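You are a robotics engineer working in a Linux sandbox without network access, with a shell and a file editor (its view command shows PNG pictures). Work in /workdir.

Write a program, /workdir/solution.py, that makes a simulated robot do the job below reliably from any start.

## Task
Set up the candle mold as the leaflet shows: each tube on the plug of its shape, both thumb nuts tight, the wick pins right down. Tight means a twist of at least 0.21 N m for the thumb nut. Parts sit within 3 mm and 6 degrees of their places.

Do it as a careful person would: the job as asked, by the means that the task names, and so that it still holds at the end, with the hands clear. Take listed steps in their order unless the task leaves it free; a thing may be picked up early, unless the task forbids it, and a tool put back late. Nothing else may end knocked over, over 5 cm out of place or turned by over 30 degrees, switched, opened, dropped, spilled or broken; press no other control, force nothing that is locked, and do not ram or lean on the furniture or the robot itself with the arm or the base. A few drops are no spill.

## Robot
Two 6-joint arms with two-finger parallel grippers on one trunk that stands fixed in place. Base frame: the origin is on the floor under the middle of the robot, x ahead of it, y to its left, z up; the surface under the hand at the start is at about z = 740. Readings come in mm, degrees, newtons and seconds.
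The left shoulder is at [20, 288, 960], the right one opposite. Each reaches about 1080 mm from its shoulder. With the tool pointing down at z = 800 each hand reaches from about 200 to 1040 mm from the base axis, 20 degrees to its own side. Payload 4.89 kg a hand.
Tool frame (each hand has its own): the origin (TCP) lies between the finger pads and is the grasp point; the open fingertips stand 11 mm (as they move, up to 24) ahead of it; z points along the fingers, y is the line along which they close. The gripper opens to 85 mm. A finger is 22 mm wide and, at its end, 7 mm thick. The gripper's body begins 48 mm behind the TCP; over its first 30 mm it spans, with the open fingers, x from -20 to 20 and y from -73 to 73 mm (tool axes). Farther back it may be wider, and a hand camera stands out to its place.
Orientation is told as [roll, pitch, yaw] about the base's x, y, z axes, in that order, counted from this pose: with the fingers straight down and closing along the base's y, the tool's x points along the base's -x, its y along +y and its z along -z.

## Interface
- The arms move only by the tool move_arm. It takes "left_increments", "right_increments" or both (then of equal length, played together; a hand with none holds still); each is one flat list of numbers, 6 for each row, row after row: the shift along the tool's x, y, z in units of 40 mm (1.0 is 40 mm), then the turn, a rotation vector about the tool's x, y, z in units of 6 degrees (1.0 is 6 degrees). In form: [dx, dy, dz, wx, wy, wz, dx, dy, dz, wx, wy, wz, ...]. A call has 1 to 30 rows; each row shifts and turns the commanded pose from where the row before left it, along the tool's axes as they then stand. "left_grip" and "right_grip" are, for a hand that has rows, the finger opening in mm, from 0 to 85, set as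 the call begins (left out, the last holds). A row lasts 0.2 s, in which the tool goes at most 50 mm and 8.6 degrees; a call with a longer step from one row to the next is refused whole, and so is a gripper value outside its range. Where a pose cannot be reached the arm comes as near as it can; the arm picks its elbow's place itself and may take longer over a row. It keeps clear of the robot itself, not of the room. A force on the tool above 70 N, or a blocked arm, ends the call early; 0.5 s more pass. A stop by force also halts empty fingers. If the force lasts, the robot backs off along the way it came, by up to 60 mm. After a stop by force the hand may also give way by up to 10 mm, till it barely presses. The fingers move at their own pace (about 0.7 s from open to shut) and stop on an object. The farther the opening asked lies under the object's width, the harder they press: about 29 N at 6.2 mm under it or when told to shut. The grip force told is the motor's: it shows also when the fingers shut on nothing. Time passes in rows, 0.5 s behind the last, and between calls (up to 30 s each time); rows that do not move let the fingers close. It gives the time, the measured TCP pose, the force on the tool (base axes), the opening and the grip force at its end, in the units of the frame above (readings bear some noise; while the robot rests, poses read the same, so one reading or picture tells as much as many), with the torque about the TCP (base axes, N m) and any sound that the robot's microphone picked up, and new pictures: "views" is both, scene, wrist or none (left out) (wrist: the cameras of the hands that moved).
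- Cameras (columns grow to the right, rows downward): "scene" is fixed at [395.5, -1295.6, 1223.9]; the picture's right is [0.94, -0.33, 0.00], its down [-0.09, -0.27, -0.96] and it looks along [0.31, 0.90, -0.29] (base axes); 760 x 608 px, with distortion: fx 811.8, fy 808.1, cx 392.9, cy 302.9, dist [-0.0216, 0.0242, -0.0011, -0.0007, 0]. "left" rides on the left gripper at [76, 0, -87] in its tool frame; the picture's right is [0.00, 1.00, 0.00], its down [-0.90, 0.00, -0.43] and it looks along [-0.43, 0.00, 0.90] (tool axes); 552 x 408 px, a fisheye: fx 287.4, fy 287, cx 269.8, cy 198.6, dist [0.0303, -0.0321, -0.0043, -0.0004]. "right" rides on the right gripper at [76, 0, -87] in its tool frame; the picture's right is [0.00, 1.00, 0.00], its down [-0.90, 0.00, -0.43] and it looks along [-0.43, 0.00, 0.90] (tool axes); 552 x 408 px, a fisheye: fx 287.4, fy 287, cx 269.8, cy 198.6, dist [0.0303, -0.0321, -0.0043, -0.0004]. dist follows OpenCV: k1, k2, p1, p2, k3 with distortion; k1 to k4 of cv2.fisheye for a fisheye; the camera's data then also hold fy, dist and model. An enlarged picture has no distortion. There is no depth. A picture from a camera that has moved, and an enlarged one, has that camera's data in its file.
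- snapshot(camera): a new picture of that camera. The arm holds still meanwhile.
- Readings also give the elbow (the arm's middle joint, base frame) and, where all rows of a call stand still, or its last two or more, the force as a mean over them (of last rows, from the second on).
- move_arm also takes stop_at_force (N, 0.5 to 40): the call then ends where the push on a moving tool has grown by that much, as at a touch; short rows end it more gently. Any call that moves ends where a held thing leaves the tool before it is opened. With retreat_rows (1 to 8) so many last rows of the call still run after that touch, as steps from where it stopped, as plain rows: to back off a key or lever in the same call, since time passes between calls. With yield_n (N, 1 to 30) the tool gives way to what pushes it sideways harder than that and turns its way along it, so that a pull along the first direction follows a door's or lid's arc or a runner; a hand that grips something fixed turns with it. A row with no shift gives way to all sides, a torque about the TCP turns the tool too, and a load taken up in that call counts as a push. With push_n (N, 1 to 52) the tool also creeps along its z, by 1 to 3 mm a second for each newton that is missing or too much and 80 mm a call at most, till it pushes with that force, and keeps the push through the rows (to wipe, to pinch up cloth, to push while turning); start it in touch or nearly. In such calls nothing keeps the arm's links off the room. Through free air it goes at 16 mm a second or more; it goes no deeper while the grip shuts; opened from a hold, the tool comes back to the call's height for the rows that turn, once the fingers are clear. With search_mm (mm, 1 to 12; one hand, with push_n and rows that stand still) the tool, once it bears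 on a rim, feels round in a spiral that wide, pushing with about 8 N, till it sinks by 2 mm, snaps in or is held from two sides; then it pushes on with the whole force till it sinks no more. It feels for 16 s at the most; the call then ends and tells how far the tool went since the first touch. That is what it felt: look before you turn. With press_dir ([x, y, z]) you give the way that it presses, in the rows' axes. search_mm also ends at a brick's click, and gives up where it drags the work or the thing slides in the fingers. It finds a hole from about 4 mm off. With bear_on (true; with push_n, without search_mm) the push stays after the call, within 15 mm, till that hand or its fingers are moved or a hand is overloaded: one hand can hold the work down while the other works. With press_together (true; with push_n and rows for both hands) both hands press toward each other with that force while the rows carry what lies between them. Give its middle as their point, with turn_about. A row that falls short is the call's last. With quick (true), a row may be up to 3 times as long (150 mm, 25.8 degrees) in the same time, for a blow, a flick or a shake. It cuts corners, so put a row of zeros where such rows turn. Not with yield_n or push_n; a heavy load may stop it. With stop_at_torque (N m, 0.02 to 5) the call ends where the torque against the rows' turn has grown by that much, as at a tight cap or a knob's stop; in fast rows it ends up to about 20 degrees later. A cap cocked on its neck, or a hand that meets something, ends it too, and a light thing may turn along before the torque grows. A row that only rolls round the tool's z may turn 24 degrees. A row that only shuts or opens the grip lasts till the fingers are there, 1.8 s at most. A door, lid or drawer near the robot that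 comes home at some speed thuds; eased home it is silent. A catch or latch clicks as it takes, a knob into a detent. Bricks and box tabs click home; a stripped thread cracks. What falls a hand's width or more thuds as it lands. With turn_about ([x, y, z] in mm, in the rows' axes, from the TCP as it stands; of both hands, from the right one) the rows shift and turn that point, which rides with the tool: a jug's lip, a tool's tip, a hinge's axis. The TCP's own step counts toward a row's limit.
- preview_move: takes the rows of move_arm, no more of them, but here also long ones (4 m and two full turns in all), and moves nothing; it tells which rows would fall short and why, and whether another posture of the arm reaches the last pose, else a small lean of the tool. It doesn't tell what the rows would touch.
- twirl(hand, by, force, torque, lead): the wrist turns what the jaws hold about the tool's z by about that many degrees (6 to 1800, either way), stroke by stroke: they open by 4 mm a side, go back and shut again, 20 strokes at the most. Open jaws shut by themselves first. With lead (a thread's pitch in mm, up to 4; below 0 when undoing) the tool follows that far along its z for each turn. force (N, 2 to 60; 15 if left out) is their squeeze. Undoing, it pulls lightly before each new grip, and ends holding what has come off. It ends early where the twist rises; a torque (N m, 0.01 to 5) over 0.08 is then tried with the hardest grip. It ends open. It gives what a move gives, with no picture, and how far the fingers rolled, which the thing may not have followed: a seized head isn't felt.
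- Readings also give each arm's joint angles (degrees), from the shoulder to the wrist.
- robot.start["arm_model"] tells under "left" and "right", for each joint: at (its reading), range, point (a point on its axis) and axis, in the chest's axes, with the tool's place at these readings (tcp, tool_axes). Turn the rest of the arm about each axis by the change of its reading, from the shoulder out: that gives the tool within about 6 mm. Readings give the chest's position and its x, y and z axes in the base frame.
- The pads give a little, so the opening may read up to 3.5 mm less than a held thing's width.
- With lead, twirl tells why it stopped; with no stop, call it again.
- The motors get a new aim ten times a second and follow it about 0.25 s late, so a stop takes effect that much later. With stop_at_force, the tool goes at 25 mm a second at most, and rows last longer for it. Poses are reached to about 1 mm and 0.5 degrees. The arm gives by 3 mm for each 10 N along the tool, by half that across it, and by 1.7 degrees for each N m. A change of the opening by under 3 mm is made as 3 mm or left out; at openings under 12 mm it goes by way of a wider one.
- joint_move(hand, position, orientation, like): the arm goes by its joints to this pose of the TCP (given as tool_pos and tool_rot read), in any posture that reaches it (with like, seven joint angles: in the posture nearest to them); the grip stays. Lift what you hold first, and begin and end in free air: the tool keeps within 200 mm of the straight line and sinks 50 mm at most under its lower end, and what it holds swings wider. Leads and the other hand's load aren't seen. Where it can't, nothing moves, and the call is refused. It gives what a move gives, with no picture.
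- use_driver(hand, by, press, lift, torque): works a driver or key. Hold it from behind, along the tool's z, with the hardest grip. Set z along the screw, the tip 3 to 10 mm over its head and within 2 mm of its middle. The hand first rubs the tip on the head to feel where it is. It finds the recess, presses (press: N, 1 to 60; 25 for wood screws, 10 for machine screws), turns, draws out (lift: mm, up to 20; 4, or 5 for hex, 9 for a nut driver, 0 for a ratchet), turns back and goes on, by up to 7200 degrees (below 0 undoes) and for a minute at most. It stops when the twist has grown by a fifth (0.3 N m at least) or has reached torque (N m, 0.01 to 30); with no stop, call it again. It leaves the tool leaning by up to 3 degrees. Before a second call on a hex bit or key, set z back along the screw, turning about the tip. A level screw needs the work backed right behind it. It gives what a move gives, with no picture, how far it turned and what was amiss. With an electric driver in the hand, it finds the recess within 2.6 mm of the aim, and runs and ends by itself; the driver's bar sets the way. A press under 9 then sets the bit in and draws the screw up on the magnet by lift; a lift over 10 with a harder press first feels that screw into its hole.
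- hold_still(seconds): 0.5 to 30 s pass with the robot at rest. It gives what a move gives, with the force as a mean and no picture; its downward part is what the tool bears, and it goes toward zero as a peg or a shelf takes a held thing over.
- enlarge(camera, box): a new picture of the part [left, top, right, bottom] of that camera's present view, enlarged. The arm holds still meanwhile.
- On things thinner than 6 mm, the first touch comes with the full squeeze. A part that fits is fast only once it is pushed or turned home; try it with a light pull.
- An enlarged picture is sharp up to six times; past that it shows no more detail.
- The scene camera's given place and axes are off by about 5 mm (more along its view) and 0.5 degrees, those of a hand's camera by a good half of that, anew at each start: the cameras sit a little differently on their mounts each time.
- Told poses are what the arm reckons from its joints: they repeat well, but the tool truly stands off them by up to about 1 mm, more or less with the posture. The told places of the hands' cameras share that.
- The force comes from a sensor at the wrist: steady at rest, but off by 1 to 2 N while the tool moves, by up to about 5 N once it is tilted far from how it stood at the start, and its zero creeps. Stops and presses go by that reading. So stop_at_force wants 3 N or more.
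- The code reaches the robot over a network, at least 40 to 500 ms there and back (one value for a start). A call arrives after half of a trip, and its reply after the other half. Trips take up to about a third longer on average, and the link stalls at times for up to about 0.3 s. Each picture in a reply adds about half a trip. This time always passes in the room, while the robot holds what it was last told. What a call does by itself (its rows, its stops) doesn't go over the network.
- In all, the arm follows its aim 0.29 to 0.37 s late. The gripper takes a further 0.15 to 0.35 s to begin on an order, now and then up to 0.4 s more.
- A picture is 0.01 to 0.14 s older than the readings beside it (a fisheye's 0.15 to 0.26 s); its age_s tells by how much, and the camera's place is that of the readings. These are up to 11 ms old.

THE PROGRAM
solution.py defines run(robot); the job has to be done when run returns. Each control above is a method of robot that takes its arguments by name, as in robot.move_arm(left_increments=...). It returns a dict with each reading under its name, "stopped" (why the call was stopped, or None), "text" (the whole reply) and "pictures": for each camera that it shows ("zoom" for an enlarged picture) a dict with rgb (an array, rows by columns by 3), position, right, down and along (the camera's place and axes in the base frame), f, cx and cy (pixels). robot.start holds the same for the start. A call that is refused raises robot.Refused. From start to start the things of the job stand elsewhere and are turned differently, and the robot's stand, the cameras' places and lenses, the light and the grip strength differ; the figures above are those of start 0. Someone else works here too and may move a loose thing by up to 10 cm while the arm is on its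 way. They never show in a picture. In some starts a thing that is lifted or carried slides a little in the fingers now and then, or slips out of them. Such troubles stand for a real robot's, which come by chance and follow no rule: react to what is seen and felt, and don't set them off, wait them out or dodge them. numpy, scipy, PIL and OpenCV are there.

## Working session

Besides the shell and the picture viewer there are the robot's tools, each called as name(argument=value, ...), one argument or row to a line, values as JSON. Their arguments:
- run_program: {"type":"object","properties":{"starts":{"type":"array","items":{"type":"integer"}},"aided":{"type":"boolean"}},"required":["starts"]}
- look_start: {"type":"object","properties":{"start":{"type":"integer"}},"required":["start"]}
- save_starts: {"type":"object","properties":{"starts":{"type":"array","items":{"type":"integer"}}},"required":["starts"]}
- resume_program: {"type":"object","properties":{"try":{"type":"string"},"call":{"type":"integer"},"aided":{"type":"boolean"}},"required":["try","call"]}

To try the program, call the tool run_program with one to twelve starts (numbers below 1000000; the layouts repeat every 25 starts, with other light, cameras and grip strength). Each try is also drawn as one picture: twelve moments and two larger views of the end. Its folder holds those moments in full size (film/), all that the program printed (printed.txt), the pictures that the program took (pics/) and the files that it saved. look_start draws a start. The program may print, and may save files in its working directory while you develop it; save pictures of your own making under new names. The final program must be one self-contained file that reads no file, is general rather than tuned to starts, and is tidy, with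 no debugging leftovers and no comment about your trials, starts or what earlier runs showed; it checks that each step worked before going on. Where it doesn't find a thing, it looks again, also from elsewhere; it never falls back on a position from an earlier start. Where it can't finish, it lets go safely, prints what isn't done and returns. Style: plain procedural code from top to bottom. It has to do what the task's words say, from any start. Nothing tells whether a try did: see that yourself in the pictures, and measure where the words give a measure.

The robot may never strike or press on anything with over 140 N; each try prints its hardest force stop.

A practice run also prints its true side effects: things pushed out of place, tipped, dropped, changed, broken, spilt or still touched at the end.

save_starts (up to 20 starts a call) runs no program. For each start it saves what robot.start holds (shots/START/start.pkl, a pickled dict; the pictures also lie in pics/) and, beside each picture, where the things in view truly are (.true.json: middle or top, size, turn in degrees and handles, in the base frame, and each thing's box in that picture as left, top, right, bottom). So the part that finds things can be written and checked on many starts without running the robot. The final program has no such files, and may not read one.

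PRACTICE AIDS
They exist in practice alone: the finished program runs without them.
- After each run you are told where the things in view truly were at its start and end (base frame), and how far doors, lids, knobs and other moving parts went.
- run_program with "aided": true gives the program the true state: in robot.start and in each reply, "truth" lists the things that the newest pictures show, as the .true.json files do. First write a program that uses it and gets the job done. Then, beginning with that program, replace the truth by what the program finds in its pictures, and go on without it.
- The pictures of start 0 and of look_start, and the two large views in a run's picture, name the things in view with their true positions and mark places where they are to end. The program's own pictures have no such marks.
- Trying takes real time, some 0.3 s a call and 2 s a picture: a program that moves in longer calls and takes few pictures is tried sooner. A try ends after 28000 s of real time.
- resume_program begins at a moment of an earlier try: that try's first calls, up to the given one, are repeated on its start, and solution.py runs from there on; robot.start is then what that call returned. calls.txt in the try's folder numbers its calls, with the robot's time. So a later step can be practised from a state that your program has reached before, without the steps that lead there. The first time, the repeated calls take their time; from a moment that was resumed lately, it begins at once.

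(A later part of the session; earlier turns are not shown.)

```bash
cd /workdir && wc -l src/*.py dev/*.py && cat src/10_head.py src/20_geom.py src/30_parts.py src/40_vision.py
```

```text
   16 src/10_head.py
   91 src/20_geom.py
  132 src/30_parts.py
  219 src/40_vision.py
  180 src/50_arm.py
  186 src/60_look.py
  143 src/70_plan.py
  259 src/80_job.py
    7 dev/build.py
   21 dev/data.py
   75 dev/dbg.py
   23 dev/draw.py
   14 dev/e1.py
   19 dev/e2.py
   15 dev/e3.py
  145 dev/fit0.py
   20 dev/fit1.py
   11 dev/fit2.py
   12 dev/g.py
    5 dev/pics.py
   31 dev/rect.py
   15 dev/sheet.py
   12 dev/t_base.py
   27 dev/t_bias.py
   16 dev/t_cand.py
   16 dev/t_pin.py
   23 dev/t_plan.py
   16 dev/t_rec.py
   12 dev/t_refit.py
   53 dev/x0.py
 1814 total
"""Set up the pillar candle mold: seal, three tubes, clamp bar, two thumb nuts, three wick pins.

Every part is found in the hand cameras' pictures, measured again once it is in the fingers, and
put in place with guarded moves.  Lengths are in mm, angles in degrees, poses are 4 x 4 matrices.
A part's frame has its origin in the middle of its underside and z along its axis.
"""
from types import SimpleNamespace

import cv2
import numpy as np
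from numpy.linalg import inv, norm
from scipy.spatial.transform import Rotation

TABLE = 740.0
HANDS = ("right", "left")


# ---------------------------------------------------------------- geometry

def frame(shift=(0, 0, 0), turn=(0, 0, 0)):
    """The pose with this position and this rotation vector."""
    pose = np.eye(4)
    pose[:3, :3] = cv2.Rodrigues(np.radians(np.asarray(turn, float)))[0]
    pose[:3, 3] = shift
    return pose


def turn_of(pose):
    return Rotation.from_matrix(pose[:3, :3]).as_rotvec(degrees=True)


def apply(pose, points):
    return np.asarray(points, float) @ pose[:3, :3].T + pose[:3, 3]


def unit(vectors):
    return vectors / (norm(vectors, axis=-1, keepdims=True) + 1e-12)


def standing(x, y, z, yaw=0.0):
    return frame((x, y, z), (0, 0, yaw))


def pointing_down(x, y, z, yaw=0.0):
    return standing(x, y, z, yaw) @ frame(turn=(0, 180, 0))


def raised(pose, height):
    return frame((0, 0, height)) @ pose


def yaw_of(pose):
    return np.degrees(np.arctan2(pose[1, 0], pose[0, 0]))


def level(pose):
    """The nearest pose that stands flat on the table."""
    return standing(*pose[:2, 3], TABLE, yaw_of(pose))


def lean_of(pose):
    """The angle between a frame's z axis and the vertical line."""
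    return np.degrees(np.arccos(min(1.0, abs(pose[2, 2]))))


def wrap(angle):
    return (angle + 180) % 360 - 180


def box(pose, low, high):
    """A solid block: its middle's pose and its half sizes."""
    low, high = np.asarray(low, float), np.asarray(high, float)
    return pose @ frame((low + high) / 2), (high - low) / 2


def distance_to(block, points):
    """Signed distance of points from a block."""
    beyond = np.abs(apply(inv(block[0]), points)) - block[1]
    return norm(np.maximum(beyond, 0), axis=-1) + np.minimum(beyond.max(axis=-1), 0)


def hidden_by(blocks, eye, points):
    hidden = np.zeros(len(points), bool)
    for pose, half in blocks:
        local = inv(pose)
        start = apply(local, eye)
        ray = apply(local, points) - start + 1e-9
        a, b = (-half - start) / ray, (half - start) / ray
        enter, leave = np.minimum(a, b).max(axis=1), np.maximum(a, b).min(axis=1)
        hidden |= (enter < leave) & (enter < 1) & (leave > 0)
    return hidden


def fingertip(gap):
    """How far the fingertips stand ahead of the TCP."""
    return float(np.interp(gap, (0, 15, 29, 50, 58, 70, 85), (24, 24.2, 23.7, 21.2, 19.5, 16.3, 11)))


def gripper_blocks(tool, gap):
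    """The parts of the gripper that can stand in the hand camera's view."""
    half, tip = gap / 2, fingertip(gap)
    blocks = [box(tool, (-22, -70, -120), (22, 70, -44))]
    for side in (tool, tool @ frame(turn=(0, 0, 180))):
        blocks.append(box(side, (-12.5, half - 1, -60), (12.5, half + 15, tip + 1.5)))
        blocks.append(box(side, (-22, half - 12, -90), (22, half + 38, tip - 35)))
    return blocks


# ---------------------------------------------------------------- the parts

STUD_X, STUD_TOP, BASE_TOP = 125.0, 131.0, 16.0
SEAL_PLATE, SEAL_TOP = 8.0, 16.0
TUBE_HEIGHT, BAR_HEIGHT, NUT_HEIGHT, PIN_LENGTH, PIN_HEAD = 75.0, 12.0, 16.0, 112.0, 19.0
PLUG_X = {"round": -70.0, "hex": 0.0, "square": 70.0}
SIDES = {"round": 0, "hex": 6, "square": 4}
TUBES = tuple(PLUG_X)

# Colour steps from the inside of an edge to its outside; only their sign is used.
ANY, LIGHT, DARK = (0, 0, 0), (1, 1, 1), (-1, -1, -1)
RED, BLUE, GREY, BRASS = (1, -1.25, 0), (-1, 0, 1.3), (-0.5, 0.3, 1), (0.65, 0, -1)
UP = np.array([0.0, 0.0, 1.0])


def rim(sides, apothem, x, z, count):
    """Points round a level circle or polygon, with their directions along and outward."""
    if sides:
        angle = np.repeat(np.arange(sides), count // sides) * 2 * np.pi / sides + np.pi / 2
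        along = np.tile(np.linspace(-0.85, 0.85, count // sides), sides) * np.tan(np.pi / sides)
    else:
        angle, along = np.arange(count) * 2 * np.pi / count, np.zeros(count)
    outward = np.stack([np.cos(angle), np.sin(angle), 0 * angle], axis=1)
    tangent = np.cross(UP, outward)
    return apothem * (outward + along[:, None] * tangent) + (x, 0, z), tangent, outward


def facing(edge, eye, toward=True):
    """The stretch of a rim whose wall faces the eye, or faces away from it."""
    keep = (np.sum((eye - edge[0]) * edge[2], axis=1) > 0) == toward
    return tuple(column[keep] for column in edge)


def flanks(sides, apothem, x, low, high, eye, count):
    """The two upright lines that bound a rod or a prism as the eye sees it."""
    offset = eye[:2] - (x, 0)
    bearing, distance = np.arctan2(offset[1], offset[0]), norm(offset)
    radius = apothem / np.cos(np.pi / sides) if sides else apothem
    if distance < radius * 1.2:
        return np.zeros((3, 0, 3))
    angle = bearing + np.array([-1, 1]) * np.arccos(radius / distance)
    if sides:
        corners = (np.arange(sides) + 0.5) * 2 * np.pi / sides + np.pi / 2
        spread = np.sin(corners - bearing) / (distance - radius * np.cos(corners - bearing))
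        angle = corners[[spread.argmin(), spread.argmax()]]
    angle = np.repeat(angle, count)
    outward = np.stack([np.cos(angle), np.sin(angle), 0 * angle], axis=1)
    height = np.tile(np.linspace(low, high, count), 2)
    return radius * outward + (x, 0, 0) + height[:, None] * UP, np.tile(UP, (2 * count, 1)), outward


def line(start, end, outward, count=16):
    points = np.linspace(start, end, count)
    return points, np.tile(unit(points[-1] - points[0]), (count, 1)), np.tile(outward, (count, 1))


def pin_point(eye):
    """The silhouette of a pin's conical point."""
    opening = np.degrees(np.arccos(np.clip(0.25 * eye[2] / (norm(eye[:2]) + 1e-9), -1, 1)))
    bearing = np.degrees(np.arctan2(eye[1], eye[0]))
    sides = [standing(0, 0, 0, bearing + angle) for angle in (-opening, opening)]
    return [line(*apply(side, [(0.6, 0, 0.4), (1.9, 0, 5.6)]), side[:3, 0] - UP / 4, 8) for side in sides]


def plate(length, width, corner, low, high, eye):
    """The silhouette of a flat oblong plate."""
    edges = []
    for outward, away, half in (((1, 0, 0), length, width), ((-1, 0, 0), length, width),
                                ((0, 1, 0), width, length), ((0, -1, 0), width, length)):
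        outward, away, half = np.array(outward, float), away / 2, half / 2 - corner - 1
        tangent = np.cross(UP, outward)
        along = np.linspace(-half, half, int(10 + half / 3))[:, None]
        points = outward * away + along * tangent + UP * (low if eye @ outward > away else high)
        edges.append((points, tangent + 0 * along, outward + 0 * along))
    return tuple(np.vstack(column) for column in zip(*edges))


def outline(kind, eye):
    """A part's visible edges in its own frame: points, tangents, outward directions, colour steps."""
    if kind == "base":
        edges = [(plate(299.4, 99.4, 3, 1, BASE_TOP - 0.8, eye), BLUE)]
        for x in (-STUD_X, STUD_X):
            edges.append((rim(0, 3.0, x, STUD_TOP, 20), ANY))
            edges.append((flanks(0, 4.0, x, STUD_TOP - 20, STUD_TOP - 3, eye, 10), ANY))
    elif kind == "seal":
        edges = [(plate(280, 58, 6, 0, SEAL_PLATE, eye), RED)]
        edges += [(rim(0, 4.6, x, SEAL_PLATE, 16), ANY) for x in (-STUD_X, STUD_X)]
        for tube, x in PLUG_X.items():
            edges.append((rim(SIDES[tube], 19.0, x, SEAL_TOP, 48), LIGHT))
            edges.append((rim(SIDES[tube], 12.0, x, SEAL_TOP, 36), DARK))
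    elif kind in ("bar", "bar over mold"):
        edges = [(plate(280, 24, 3, 0, BAR_HEIGHT, eye), DARK if kind == "bar" else ANY)]
        edges += [(rim(0, 4.6, x, BAR_HEIGHT, 20), ANY) for x in (-STUD_X, STUD_X)]
        edges += [(rim(0, 2.7, x, BAR_HEIGHT, 16), ANY) for x in PLUG_X.values()]
    elif kind == "nut":
        edges = [(rim(0, 14.0, 0, NUT_HEIGHT, 48), ANY), (rim(0, 4.3, 0, NUT_HEIGHT, 24), ANY),
                 (facing(rim(0, 14.25, 0, 4, 48), eye), BRASS)]
    elif kind in ("pin", "whole pin"):
        neck = PIN_LENGTH - PIN_HEAD
        edges = [(facing(rim(0, 7.6, 0, PIN_LENGTH - 3, 32), eye, False), GREY),
                 (rim(0, 6.1, 0, PIN_LENGTH, 24), ANY),
                 (facing(rim(0, 7.6, 0, neck + 1, 32), eye), ANY),
                 (flanks(0, 7.6, 0, neck + 2, PIN_LENGTH - 4, eye, 8), ANY),
                 (flanks(0, 2.0, 0, 34 if kind == "pin" else 8, neck - 25, eye, 12), ANY)]
        if kind == "whole pin":
            edges += [(edge, ANY) for edge in pin_point(eye)]
    else:
        sides = SIDES[kind]
        edges = [(rim(sides, 25.0, 0, TUBE_HEIGHT, 72), ANY),
                 (rim(sides, 22.5, 0, TUBE_HEIGHT, 72), np.negative(GREY)),
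                 (flanks(sides, 25.0, 0, 3, TUBE_HEIGHT - 6, eye, 10), ANY),
                 (facing(rim(sides, 25.0, 0, 0, 36), eye), ANY)]
    columns = [np.vstack([edge[i] for edge, _ in edges]) for i in range(3)]
    return (*columns, np.vstack([np.tile(step, (len(edge[0]), 1)) for edge, step in edges]))


def solids(kind, pose):
    """Blocks that enclose a part."""
    if kind == "base":
        return [box(pose, (-150, -50, 0), (150, 50, BASE_TOP))] + [
            box(pose, (x - 4, -4, 0), (x + 4, 4, STUD_TOP)) for x in (-STUD_X, STUD_X)]
    if kind == "seal":
        return [box(pose, (-140, -29, 0), (140, 29, SEAL_PLATE)),
                box(pose, (-92, -22, 0), (92, 22, SEAL_TOP))]
    if kind == "pin":
        return [box(pose, (-2, -2, 0), (2, 2, PIN_LENGTH)),
                box(pose, (-7.5, -7.5, PIN_LENGTH - PIN_HEAD), (7.5, 7.5, PIN_LENGTH))]
    x, y, z = {"bar": (140, 12, BAR_HEIGHT), "nut": (14, 14, NUT_HEIGHT),
               "hex": (28, 25, TUBE_HEIGHT)}.get(kind, (25, 25, TUBE_HEIGHT))
    return [box(pose, (-x, -y, 0), (x, y, z))]


# ---------------------------------------------------------------- pictures

PLACES = 16


def make_view(picture, tool, gap, mount):
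    """A picture with all that is needed to project into it.  mount corrects the camera's told place."""
    told = np.eye(4)
    left, _, right = np.linalg.svd(np.array([picture[axis] for axis in ("right", "down", "along")]).T)
    told[:3, :3], told[:3, 3] = left @ right, picture["position"]
    return SimpleNamespace(
        image=cv2.GaussianBlur(np.asarray(picture["rgb"], np.float32), (0, 0), 0.6),
        camera=tool @ mount @ inv(tool) @ told, tool=tool, screens=gripper_blocks(tool, gap),
        focal=np.array([picture["f"], picture.get("fy", picture["f"])]),
        centre=np.array([picture["cx"], picture["cy"]]) - 0.5,
        fisheye=picture["dist"] if picture.get("model") == "fisheye" else None)


def remounted(view, mount):
    """The same view with a further correction of the camera's place on the hand."""
    view = SimpleNamespace(**vars(view))
    view.camera = view.tool @ mount @ inv(view.tool) @ view.camera
    return view


def project(view, points):
    """Pixels of points; those far off the camera's axis land outside the picture."""
    local = apply(inv(view.camera), points)
    radius = np.hypot(local[..., 0], local[..., 1]) + 1e-9
    angle = np.arctan2(radius, local[..., 2])
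    if view.fisheye is None:
        spread = np.tan(np.minimum(angle, 1.5))
    else:
        spread = angle * (1 + sum(k * angle ** (2 * i + 2) for i, k in enumerate(view.fisheye)))
    spread = np.where(angle < 0.95, spread, 10.0)
    return view.centre + view.focal * local[..., :2] * (spread / radius)[..., None]


def in_sight(view, points, margin=2, screens=()):
    pixels = project(view, points)
    inside = np.all((pixels > margin) & (pixels < np.array(view.image.shape[1::-1]) - 1 - margin), axis=1)
    inside[inside] = ~hidden_by([*view.screens, *screens], view.camera[:3, 3], points[inside])
    return inside


def sample(image, pixels):
    pixels = pixels.astype(np.float32)
    return cv2.remap(image, pixels[..., 0], pixels[..., 1], cv2.INTER_LINEAR, borderMode=cv2.BORDER_REPLICATE)


def find_edges(view, kind, pose, reach, screens):
    """Search across each visible edge point of a part for steps of colour in the picture.

    Row by row the result tells how clear a step there is at each of evenly spaced places, and
    exactly how far off it lies, in mm across the line of sight.
    """
    eye = view.camera[:3, 3]
    points, tangent, outward, colour = outline(kind, apply(inv(pose), eye))
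    points, tangent, outward = apply(pose, points), tangent @ pose[:3, :3].T, outward @ pose[:3, :3].T
    seen = in_sight(view, points, 4, screens)
    if not seen.any():
        return None
    points, tangent, outward, colour = (column[seen] for column in (points, tangent, outward, colour))
    grain = norm(points - eye, axis=1) / view.focal[0]
    pitch = np.maximum(grain / 2, reach / PLACES)
    across = unit(np.cross(points - eye, tangent))
    across *= np.sign(np.sum(across * outward, axis=1))[:, None]
    origin = project(view, points)
    sideways = project(view, points + across * pitch[:, None]) - origin
    lengthways = unit(project(view, points + tangent * grain[:, None]) - origin)
    line = origin[:, None] + np.arange(-PLACES - 3, PLACES + 4)[:, None] * sideways[:, None]
    strips = np.array([sample(view.image, line + shift * lengthways[:, None]) for shift in (-2, -1, 0, 1, 2)])
    profile = strips.mean(axis=0)
    change = profile[:, :-4] - profile[:, 4:]
    strength = norm(change, axis=2)
    before, middle, after = strength[:, :-2], strength[:, 1:-1], strength[:, 2:]
    peak = (middle >= before) & (middle > after) & (np.einsum("ijk,ik->ij", change[:, 1:-1], colour) >= 0)
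    slant = norm(strips[0] - strips[-1], axis=2)[:, 3:-3]
    clarity = peak * np.sqrt(np.clip((middle - 3 - 0.7 * slant) / 20, 0, 1))
    vertex = 0.5 * (before - after) / np.minimum(before - 2 * middle + after, -1e-6)
    offset = (np.arange(-PLACES, PLACES + 1) + np.clip(vertex, -0.5, 0.5)) * pitch[:, None]
    return SimpleNamespace(points=points, across=across, grain=grain, pitch=pitch, offset=offset,
                           clarity=clarity * (0.6 + 0.4 * np.minimum(middle / 80, 1)))


def motion_terms(edges, about):
    """How the edge points move across the line of sight as the part shifts along and turns about a frame's axes."""
    turning = np.radians(np.cross(edges.points - about[:3, 3], edges.across))
    return np.hstack([edges.across @ about[:3, :3], turning @ about[:3, :3]])


def best_jump(terms, clarity, pitch, spread):
    """Of many small moves of a part, the one that puts most of its edge points on steps of colour."""
    merit = cv2.GaussianBlur(cv2.dilate(clarity, np.ones((1, 3))), (7, 1), 1.5)
    merit = np.pad(merit, ((0, 0), (1, 1)))
    random, best = np.random.default_rng(0), np.zeros(len(spread))
    for scale in (1.0, 0.4, 0.15):
        jumps = np.vstack([best, best + random.uniform(-1, 1, (1200, len(spread))) * spread * scale])
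        places = np.clip(np.rint(jumps @ terms.T / pitch).astype(int) + PLACES + 1, 0, 2 * PLACES + 2)
        best = jumps[merit[np.arange(len(terms)), places].sum(axis=1).argmax()]
    return best


def fit(kind, guess, views, slack, reach, about=None, screens=(), mount_slack=None):
    """Fit a part's outline to the pictures.

    slack tells how far the guess may be off along and about the axes of the frame `about`, and reach
    how far from the guess an edge is looked for.  With mount_slack the camera's place on the hand is
    fitted too.  The result holds the pose, the share of the visible outline that was matched, the
    number of matched points and the mount's correction.
    """
    about = guess if about is None else about
    slack = np.concatenate([slack, np.full(6, 1e-6) if mount_slack is None else mount_slack])
    change, pose, mount, matched = np.zeros(12), guess, np.eye(4), np.zeros(1)
    for stage in range(5):
        terms, found = [], []
        for view in views:
            edges = find_edges(remounted(view, mount), kind, pose, reach * 0.5 ** stage, screens)
            if edges is not None:
                found.append(edges)
                terms.append(np.hstack([motion_terms(edges, about), -motion_terms(edges, view.tool)]))
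        if not found:
            break
        terms = np.vstack(terms)
        offsets, grain, pitch, clarities = (np.concatenate([vars(edges)[key] for edges in found])
                                            for key in ("offset", "grain", "pitch", "clarity"))
        noise = 0.1 + 0.5 * grain
        step = best_jump(terms, clarities, pitch, slack * 0.4 ** stage) if stage < 2 else np.zeros(12)
        for width in np.geomspace(6 if stage < 3 else 3, 1.5, 8):
            width = np.maximum(width * pitch, noise)[:, None]
            weights = clarities / (1 + ((offsets - (terms @ step)[:, None]) / width) ** 2) ** 2
            pick = np.arange(len(terms)), weights.argmax(axis=1)
            weighted = terms.T * 0.2 * weights[pick] / noise ** 2
            step = np.linalg.solve(weighted @ terms + np.diag(slack ** -2),
                                   weighted @ offsets[pick] - change / slack ** 2)
        change += step
        pose = about @ frame(change[:3], change[3:6]) @ inv(about) @ guess
        mount = frame(change[6:9], change[9:])
        matched = np.minimum(clarities[pick] / 0.6, 1) * np.exp(-((offsets[pick] - terms @ step) / (1.5 * noise)) ** 2)
    return SimpleNamespace(pose=pose, share=matched.mean(), support=matched.sum(), mount=mount)


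# ---------------------------------------------------------------- finding parts on the table

CELL = 2.0
WORK_AREA = np.array([[500.0, -800.0], [1100.0, 460.0]])


def ramp(values, start, end):
    return np.clip((values - start) / (end - start), 0, 1)


def likeness(view, kind):
    """How much each pixel looks like a part, by its colour against the table's."""
    red, green, blue = np.log(view.image + 5).transpose(2, 0, 1)
    red, blue = red - green, blue - green
    wood = (red > 0.04) & (red < 0.3) & (blue < -0.15) & (blue > -0.45) & (green > 4.5)
    if not wood.any():
        return np.zeros_like(red)
    red, green, blue = (channel - np.median(channel[wood]) for channel in (red, green, blue))
    if kind == "base":
        return np.maximum(ramp(blue - red, 0.35, 0.5), 0.6 * np.maximum(ramp(red, 0.25, 0.45), ramp(-green, 0.5, 0.9)))
    if kind == "seal":
        return ramp(red, 0.25, 0.45)
    if kind == "bar":
        return ramp(-green, 0.2, 0.6) * ramp(blue - red, 0.05, 0.2) * ramp(red, -0.25, -0.18)
    if kind == "nut":
        glare = ramp(green, 0.12, 0.25) * ramp(-red, 0.03, 0.1) * ramp(blue, 0.1, 0)
        return np.maximum(ramp(-blue, 0.15, 0.45), glare)
    if kind == "pin":
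        return ramp(blue - red, 0.08, 0.22) * ramp(green, -0.35, -0.1)
    return ramp(-green, 0.1, 0.9) * ramp(abs(blue - red), 0.5, 0.3)


def plan_view(views, kind, height, area):
    """The views' likeness to a part, merged on a level plane."""
    grid = np.stack(np.meshgrid(np.arange(*area[:, 0], CELL), np.arange(*area[:, 1], CELL), [height]), -1)
    grid = grid[:, :, 0]
    total, weights = 0.0, 1e-3
    for view in views:
        steepness = unit(view.camera[:3, 3] - grid)[..., 2] ** 4
        weight = steepness * in_sight(view, grid.reshape(-1, 3)).reshape(steepness.shape)
        total = total + weight * sample(likeness(view, kind), project(view, grid))
        weights = weights + weight
    return (total / weights).astype(np.float32)


def footprint(length, width, yaw):
    """A filter that answers to an oblong (or, with no length, round) patch with a free border."""
    reach = np.ceil((np.hypot(length, width) / 2 + 10) / CELL)
    x, y = np.meshgrid(*[np.arange(-reach, reach + 1) * CELL] * 2)
    cos, sin = np.cos(np.radians(yaw)), np.sin(np.radians(yaw))
    beyond = np.hypot(x, y) - width / 2
    if length:
        beyond = np.maximum(abs(x * cos + y * sin) - length / 2, abs(y * cos - x * sin) - width / 2)
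    inner, border = beyond < 0, (beyond > 3) & (beyond < 10)
    return (inner / inner.sum() - border / border.sum()).astype(np.float32)


def candidates(views, kind, area, count):
    """Rough poses of the patches that look most like a part standing on the table."""
    length, width, top, foot = {"base": (300, 100, 12, 0), "seal": (280, 58, 15, 9), "bar": (280, 26, 18, 9),
                                "nut": (0, 28, 12, 0), "pin": (0, 15, 110, 6)}.get(kind, (0, 46, 75, 0))
    plan = plan_view(views, kind, TABLE + top, area)
    yaws = np.arange(0, 180, 3) if length else [0]
    scores = np.array([cv2.filter2D(plan, -1, footprint(length, width, yaw), borderType=cv2.BORDER_CONSTANT)
                       for yaw in yaws])
    best, poses = scores.max(axis=0), []
    if kind == "pin" or kind in TUBES:
        leaflet = cv2.blur(plan if kind == "pin" else plan_view(views, "pin", TABLE + top, area), (41, 41)) > 0.45
        best[leaflet] = 0
    while len(poses) < count and best.max() > 0.12:
        row, column = np.unravel_index(best.argmax(), best.shape)
        x, y = area[0] + CELL * np.array([column, row])
        poses.append(standing(x, y, TABLE + foot, yaws[scores[:, row, column].argmax()]))
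        cv2.circle(best, (int(column), int(row)), int((width * 0.6 + 12) / CELL), 0, -1)
    return poses
```

```bash
cd /workdir && cat src/50_arm.py src/60_look.py
```

```text
# ---------------------------------------------------------------- moving the arms

state = SimpleNamespace()


class Trouble(Exception):
    """A step went otherwise than planned."""


def call(control, **arguments):
    reply = getattr(state.robot, control)(**arguments)
    state.readings.update(reply)
    return reply


def play(hand, rows, **options):
    """Play rows of shifts (mm) and turns (degrees), and tell why the arm stopped short, if it did."""
    for first in range(0, len(rows), 30):
        options[f"{hand}_increments"] = (np.array(rows[first:first + 30]) / (40, 40, 40, 6, 6, 6)).ravel().tolist()
        stopped = call("move_arm", **options)["stopped"]
        if stopped:
            return stopped
    return None


def tool_of(hand):
    pose = frame(state.readings[f"{hand}_tool_pos"])
    pose[:3, :3] = Rotation.from_euler("xyz", state.readings[f"{hand}_tool_rot"], degrees=True).as_matrix()
    return pose @ frame(turn=(0, 180, 0))


def gap_of(hand):
    return state.readings[f"{hand}_finger_gap"]


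def posture(hand, tool):
    """How much reach the arm has to spare at a tool pose, and the angle of its last joint."""
    side = 1 if hand == "left" else -1
    wrist = apply(tool, (0, 0, -242)) - (60, 420 * side, 960)
    radius = max(np.hypot(*wrist[:2]), 140)
    heading = np.arctan2(wrist[1], wrist[0]) + side * np.arcsin(134 / radius)
    across = np.array([-np.sin(heading), np.cos(heading), 0])
    outward = unit(np.cross(tool[:3, 2], across))
    spare = 817 - norm(wrist - 100 * outward + 134 * side * across)
    return spare, np.degrees(np.arctan2(outward @ tool[:3, 1], -outward @ tool[:3, 0]))


def reachable(hand, tool, spare=4):
    left_over, last_joint = posture(hand, tool)
    return left_over > spare and abs(last_joint) < 168 and tool[2, 2] < -0.45


def path_between(hand, start, goal, step, turn):
    """Evenly spaced tool poses along a straight line, spinning the way round that the last joint allows."""
    ends = []
    for pose in (start, goal):
        axis = np.cross(UP, -pose[:3, 2])
        lean = unit(axis) * np.degrees(np.arctan2(norm(axis), -pose[2, 2]))
        ends.append(np.concatenate([pose[:3, 3], lean, [yaw_of(frame(turn=-lean) @ pose) + 180]]))
    change = ends[1] - ends[0]
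    wrist_turn = posture(hand, goal)[1] - posture(hand, start)[1]
    change[6] = wrap(change[6] + wrist_turn) - wrist_turn
    count = int(np.ceil(max(norm(change[:3]) / step, (norm(change[3:6]) + abs(change[6])) / turn, 1)))
    stages = [ends[0] + change * i / count for i in range(count + 1)]
    return [frame(stage[:3], stage[3:6]) @ pointing_down(0, 0, 0, stage[6]) for stage in stages]


def move(hand, *goals, step=40, turn=8, rest=0, grip=None, **options):
    """Take the tool through these poses, and tell why it stopped short, if it did."""
    poses = [tool_of(hand)]
    for goal in goals:
        poses += path_between(hand, poses[-1], goal, step, turn)[1:]
    changes = [inv(before) @ after for before, after in zip(poses, poses[1:])]
    if grip is not None:
        options[f"{hand}_grip"] = float(grip)
    return play(hand, [[*change[:3, 3], *turn_of(change)] for change in changes] + [[0] * 6] * rest, **options)


def snapshot(hand):
    picture = state.robot.snapshot(camera=hand)["pictures"][hand]
    return make_view(picture, tool_of(hand), gap_of(hand), state.mount[hand])


def lens_view(hand, tool, gap):
    """What the hand camera would take in from a tool pose; its image is not a new one."""
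    view = SimpleNamespace(**vars(state.lens[hand]))
    view.camera = tool @ state.mount[hand] @ inv(view.tool) @ view.camera
    view.tool, view.screens = tool, gripper_blocks(tool, gap)
    return view


def close_view(hand, points, margin=8.0, screens=()):
    """An enlarged picture of those points that are in sight, with a margin in mm round them."""
    view = lens_view(hand, tool_of(hand), gap_of(hand))
    points = points[in_sight(view, points, 2, screens)]
    if not len(points):
        return snapshot(hand)
    pixels, size = project(view, points), np.array(view.image.shape[1::-1])
    border = margin * view.focal[0] / norm(points - view.camera[:3, 3], axis=1).min()
    side = np.clip(np.ptp(pixels, axis=0).max() + 2 * border, 92, 300)
    corner = np.clip((pixels.min(axis=0) + pixels.max(axis=0) - side) / 2, 0, size - side)
    picture = state.robot.enlarge(camera=hand, box=[int(v) for v in (*corner, *corner + side)])["pictures"]["zoom"]
    return make_view(picture, tool_of(hand), gap_of(hand), state.mount[hand])


def load_blocks(hand, tool):
    """The blocks of the part in this hand, if there is one, at a tool pose."""
    part = state.held[hand]
    return solids(part.kind, tool @ part.in_hand) if part else []


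def outward_of(hand, tool):
    """The level direction in which the arm stretches to a tool pose."""
    return unit(tool[:3, 3] * (1, 1, 0) - (60, 420 if hand == "left" else -420, 0))


def leaned(hand, tool, lean):
    """The tool pose with its wrist leaned toward the arm, which lets it reach farther."""
    return frame(tool[:3, 3], np.cross(outward_of(hand, tool), UP) * lean) @ frame(-tool[:3, 3]) @ tool


def aloft(hand, tool):
    """The pose above a tool pose at which hand and load clear everything; it leans if need be."""
    for lean in range(0, 35, 4):
        pose = leaned(hand, tool, lean)
        lowest = min(block[2, 3] - abs(block[2, :3]) @ half
                     for block, half in gripper_blocks(pose, 0) + load_blocks(hand, pose))
        pose = raised(pose, max(0, TABLE + STUD_TOP + (28 if state.held[hand] else 18) - lowest))
        if posture(hand, pose)[0] > 4:
            break
    return pose


def travel(hand, goal, grip=None):
    """Go up, across and down to a pose, feeling for obstacles on the way down."""
    other = HANDS[hand == "right"]
    if tool_of(other)[0, 3] > 450:
        park(other)
    above = aloft(hand, goal)
    stopped = move(hand, aloft(hand, tool_of(hand)), above, step=25, rest=1, grip=grip)
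    if not stopped and norm(above - goal) > 0.01:
        stopped = move(hand, goal, step=10, turn=3, rest=1, stop_at_force=8)
    if stopped:
        raise Trouble(stopped)


def park(hand):
    move(hand, aloft(hand, tool_of(hand)), pointing_down(400, 480 if hand == "left" else -480, 1080))


def set_gap(hand, gap):
    move(hand, grip=gap, rest=1)


def settle(hand, goal, probes):
    """Bring the probes (tool frame) right over their places; the arm only takes steps of 1 mm and 0.5 degrees."""
    for attempt in range(10):
        tool = tool_of(hand)
        miss = apply(goal, probes) - apply(tool, probes)
        askew = abs(turn_of(goal @ inv(tool))).max() > 0.3 + 0.03 * attempt
        if not askew and norm(miss[:, :2], axis=1).max() < 0.4 + 0.05 * attempt and abs(miss[:, 2]).max() < 2:
            return
        stopped = move(hand, goal if askew else frame(miss.mean(axis=0)) @ tool, step=10, turn=3, stop_at_force=8)
        if stopped:
            raise Trouble(stopped)


def lower(hand, height, force):
    """Go straight down till the TCP is at a height or the hand feels a push, and tell how far it fell short."""
    tool = tool_of(hand)
    move(hand, raised(tool, height - tool[2, 3]), step=10, stop_at_force=force)
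    return tool_of(hand)[2, 3] - height


def lift(hand, height):
    stopped = move(hand, raised(tool_of(hand), height), step=8)
    if stopped:
        raise Trouble(stopped)


# ---------------------------------------------------------------- looking for parts and measuring them

STATIONS = (("right", 660, -480, 0), ("right", 660, -150, 0), ("right", 850, -450, 150), ("right", 840, -130, 165),
            ("left", 660, 170, 0), ("left", 845, 150, -165))
LEAST_SHARE = {"base": 0.45, "seal": 0.33, "bar": 0.45, "nut": 0.45, "pin": 0.35, **dict.fromkeys(TUBES, 0.44)}


def edge_points(kind, pose, eye):
    return apply(pose, outline(kind, apply(inv(pose), eye))[0])


def best_views(views, kind, pose):
    """Up to three views that show a part well, the fullest and nearest first."""
    def merit(view):
        eye = view.camera[:3, 3]
        return in_sight(view, edge_points(kind, pose, eye), 6).mean() ** 3 / norm(eye - pose[:3, 3]) ** 2
    views = sorted(views, key=merit, reverse=True)
    return [view for view in views[:3] if merit(view) >= 0.45 * merit(views[0])]


def stack_blocks(base_pose):
    """The blocks of the parts on the mold, for any pose of the base."""
    shift = base_pose @ inv(state.base.pose)
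    return [block for part in state.parts if part.where == "mold" for block in solids(part.kind, shift @ part.pose)]


def recognise(views, kind, roughs):
    """Fit a part that stands or lies flat near each of these rough poses; the best match comes first."""
    turns = {"seal": [(roll, 0, 0) for roll in (0, -20, 20)], "hex": [(0, 0, yaw) for yaw in (0, 20, 40)],
             "square": [(0, 0, yaw) for yaw in (0, 22, 45, 67)]}.get(kind, [(0, 0, 0)])
    ends = (0, 180) if kind == "seal" else (0,)
    slack = {"seal": (12, 8, 8, 6, 4, 3), "bar": (14, 8, 8, 2, 4, 3), "base": (10, 10, 3, 0.5, 0.5, 3),
             "hex": (6, 6, 2, 0.5, 0.5, 12), "square": (6, 6, 2, 0.5, 0.5, 12)}.get(kind, (6, 6, 2, 0.5, 0.5, 0.01))
    found = []
    for rough in roughs:
        first, *others = best_views(views, kind, rough)
        screens = stack_blocks(rough) if kind == "base" else ()
        match = max((fit(kind, rough @ frame(turn=(0, 0, end)) @ frame(turn=turn), [first], slack, 10, screens=screens)
                     for end in ends for turn in turns), key=lambda match: match.share)
        checks = [fit(kind, match.pose, [view], (5, 5, 4, 1, 0.5, 1), 8, screens=screens).share for view in others]
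        match.share = np.mean([match.share, *checks])
        found.append(match)
    return sorted(found, key=lambda match: -match.share)


def within_reach(hand, tool, spare=8):
    """The tool pose, drawn toward the arm as far as is needed to reach it."""
    while posture(hand, tool)[0] < spare:
        tool = frame(outward_of(hand, tool) * -5) @ tool
    return tool


def survey():
    """Pictures of the whole work area; each survey looks from other places than the one before."""
    shift = frame(((0, 0, 0), (-50, 60, 30), (30, -70, 0), (-110, -40, 60))[state.surveys % 4])
    state.surveys += 1
    views = {hand: [] for hand in HANDS}
    for hand, x, y, yaw in STATIONS:
        station = within_reach(hand, shift @ pointing_down(x, y, 1050, yaw))
        travel(hand, station, grip=None if state.held[hand] else 85)
        views[hand].append(snapshot(hand))
        views[hand][-1].screens += load_blocks(hand, tool_of(hand))
    return views


def calibrate(hand):
    """Find where the camera truly sits on the hand, by looking at the base while the hand turns and shifts."""
    centre = within_reach(hand, pointing_down(*state.base.pose[:2, 3], 1000))
    straight = centre @ frame(turn=(0, 0, -posture(hand, centre)[1]))
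    views = []
    for turn, shift in ((-115, 0), (115, 0), (0, 0), (0, 100)):
        travel(hand, straight @ frame((shift, 0, 0), (0, 0, turn)))
        views.append(close_view(hand, edge_points("base", state.base.pose, tool_of(hand)[:3, 3]), 15))
    match = fit("base", level(state.base.pose), views, (8, 8, 0.05, 0.3, 0.3, 1.5), 12, mount_slack=(3, 3, 3, 0.4, 0.4, 0.4))
    if match.share < 0.5:
        raise Trouble("the base is not where it was seen")
    state.mount[hand] = match.mount @ state.mount[hand]
    state.base.pose = match.pose


def screens_for(hand, tool, target):
    """What may hide a part from the hand camera: the load and the other parts."""
    blocks = load_blocks(hand, tool)
    for part in state.parts:
        if part.where == "mold" and part is not target and (target is None or part.order > target.order):
            blocks += solids(part.kind, part.pose)
    return [(pose, half + 1) for pose, half in blocks]


def shift_mold(shift):
    for part in (state.base, *state.parts):
        if part.where == "mold":
            part.pose = shift @ part.pose


def viewpoint(hand, kind, pose, near, probes, target):
    """The tool pose, turned like `near` and not far from it, whose picture pins down some points of a part best."""
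    def doubt(tool):
        view = lens_view(hand, tool, gap_of(hand))
        eye = view.camera[:3, 3]
        points, tangent = outline(kind, apply(inv(pose), eye))[:2]
        points, tangent = apply(pose, points), tangent @ pose[:3, :3].T
        seen = in_sight(view, points, 12, screens_for(hand, tool, target))
        edges = SimpleNamespace(points=points[seen], across=unit(np.cross(points - eye, tangent))[seen])
        terms = motion_terms(edges, pose) * (1000 / norm(edges.points - eye, axis=1))[:, None]
        spread = inv(terms.T @ terms + 0.01 * np.eye(6))
        ends = SimpleNamespace(points=np.repeat(probes, 3, axis=0), across=np.tile(np.eye(3), (len(probes), 1)))
        levers = motion_terms(ends, pose)
        return np.sqrt(np.trace(levers @ spread @ levers.T) / len(probes)) + 0.001 * norm(tool - near)
    options = [frame(pose[:3, :3] @ (x, y, z)) @ aloft(hand, near)
               for x in (-80, -40, 0, 40, 80) for y in (-70, -35, 0, 35, 70) for z in (0, 50)]
    return min((tool for tool in options if reachable(hand, tool)), key=doubt, default=aloft(hand, near))


def measure(hand, kind, guesses, slack, reach, about=None, screens=(), margin=8.0):
    """Fit a part in a new enlarged picture, beginning with each of the guesses till one leads to a clear match."""
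    eye = lens_view(hand, tool_of(hand), 0).camera[:3, 3]
    view = close_view(hand, np.vstack([edge_points(kind, guess, eye) for guess in guesses]), margin, screens)
    if kind == "bar" and guesses[0][2, 3] > TABLE + 60:
        kind = "bar over mold"
    matches = []
    for guess in guesses:
        matches += [fit(kind, guess, [view], np.multiply(slack, scale), reach * scale, about, screens)
                    for scale in (1.0, 0.5)]
        if max(match.share for match in matches) > 0.75:
            break
    return max(matches, key=lambda match: match.share)


def measure_target(hand, target, near, probes):
    """Measure the base, or the bar on it, from close to the tool pose that will work on it."""
    shift_mold(level(state.base.pose) @ inv(state.base.pose))
    travel(hand, viewpoint(hand, target.kind, target.pose, near, probes, target))
    match = measure(hand, target.kind, [target.pose], (4, 4, 0.5, 0.15, 0.15, 1.5), 8,
                    screens=screens_for(hand, tool_of(hand), target))
    if match.share < 0.4:
        state.stale = True
        raise Trouble(f"the {target.kind} is not where it was seen")
    shift_mold(match.pose @ inv(target.pose))


def measure_load(hand):
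    """Measure how the part sits in the fingers; it may have slid down or tipped in them."""
    part, tool = state.held[hand], tool_of(hand)
    squashed = np.diag([1, gap_of(hand) / WIDTH["seal"] if part.kind == "seal" else 1, 1, 1])
    floor, top = GRIP_ZONE[part.kind]
    guesses = [raised(tool @ frame(turn=(0, tip, 0)), -slide) @ part.in_hand @ squashed
               for tip in (0, -5, 5) for slide in np.arange(0, top - floor, 5)]
    kind = "whole pin" if part.kind == "pin" else part.kind
    match = measure(hand, kind, guesses, (3, 1, 3, 3, 3, 1), 6, about=tool)
    if match.share < 0.3:
        raise Trouble(f"the {part.kind} is not in the fingers as it should be")
    part.in_hand = inv(tool) @ match.pose @ inv(squashed)


def find_base(views):
    roughs = candidates(views, "base", WORK_AREA, 3) + [level(state.base.pose)] * bool(state.calibrated)
    matches = recognise(views, "base", roughs)
    if not matches or matches[0].share < LEAST_SHARE["base"]:
        raise Trouble("the base is not to be seen")
    pose = matches[0].pose
    flip = pose[:3, 0] @ state.base.pose[:3, 0] < 0
    shift_mold(level(pose @ frame(turn=(0, 0, 180 * flip))) @ inv(state.base.pose))


def find_parts():
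    """Survey the table and bring the places of the base and of all loose parts up to date."""
    views = survey()
    find_base(views["right"] + views["left"])
    for hand in reversed(HANDS):
        if hand not in state.calibrated:
            calibrate(hand)
            state.calibrated.add(hand)
            views[hand] = [remounted(view, state.mount[hand]) for view in views[hand]]
    views = views["right"] + views["left"]
    for kind in dict.fromkeys(part.kind for part in state.parts if part.where in ("table", "lost")):
        matches = recognise(views, kind, candidates(views, kind, WORK_AREA, 2 if kind in ("seal", "bar") else 6))
        fitted = [part.pose[:2, 3] for part in state.parts if part.kind == kind and part.where == "mold"]
        poses = [match.pose for match in matches if match.share > LEAST_SHARE[kind]
                 and all(norm(match.pose[:2, 3] - place) > 25 for place in fitted)]
        for part in state.parts:
            if part.kind == kind and part.where in ("table", "lost"):
                part.where = "table" if poses else "lost"
                part.pose = poses.pop(0) if poses else part.pose
    state.stale = False
```

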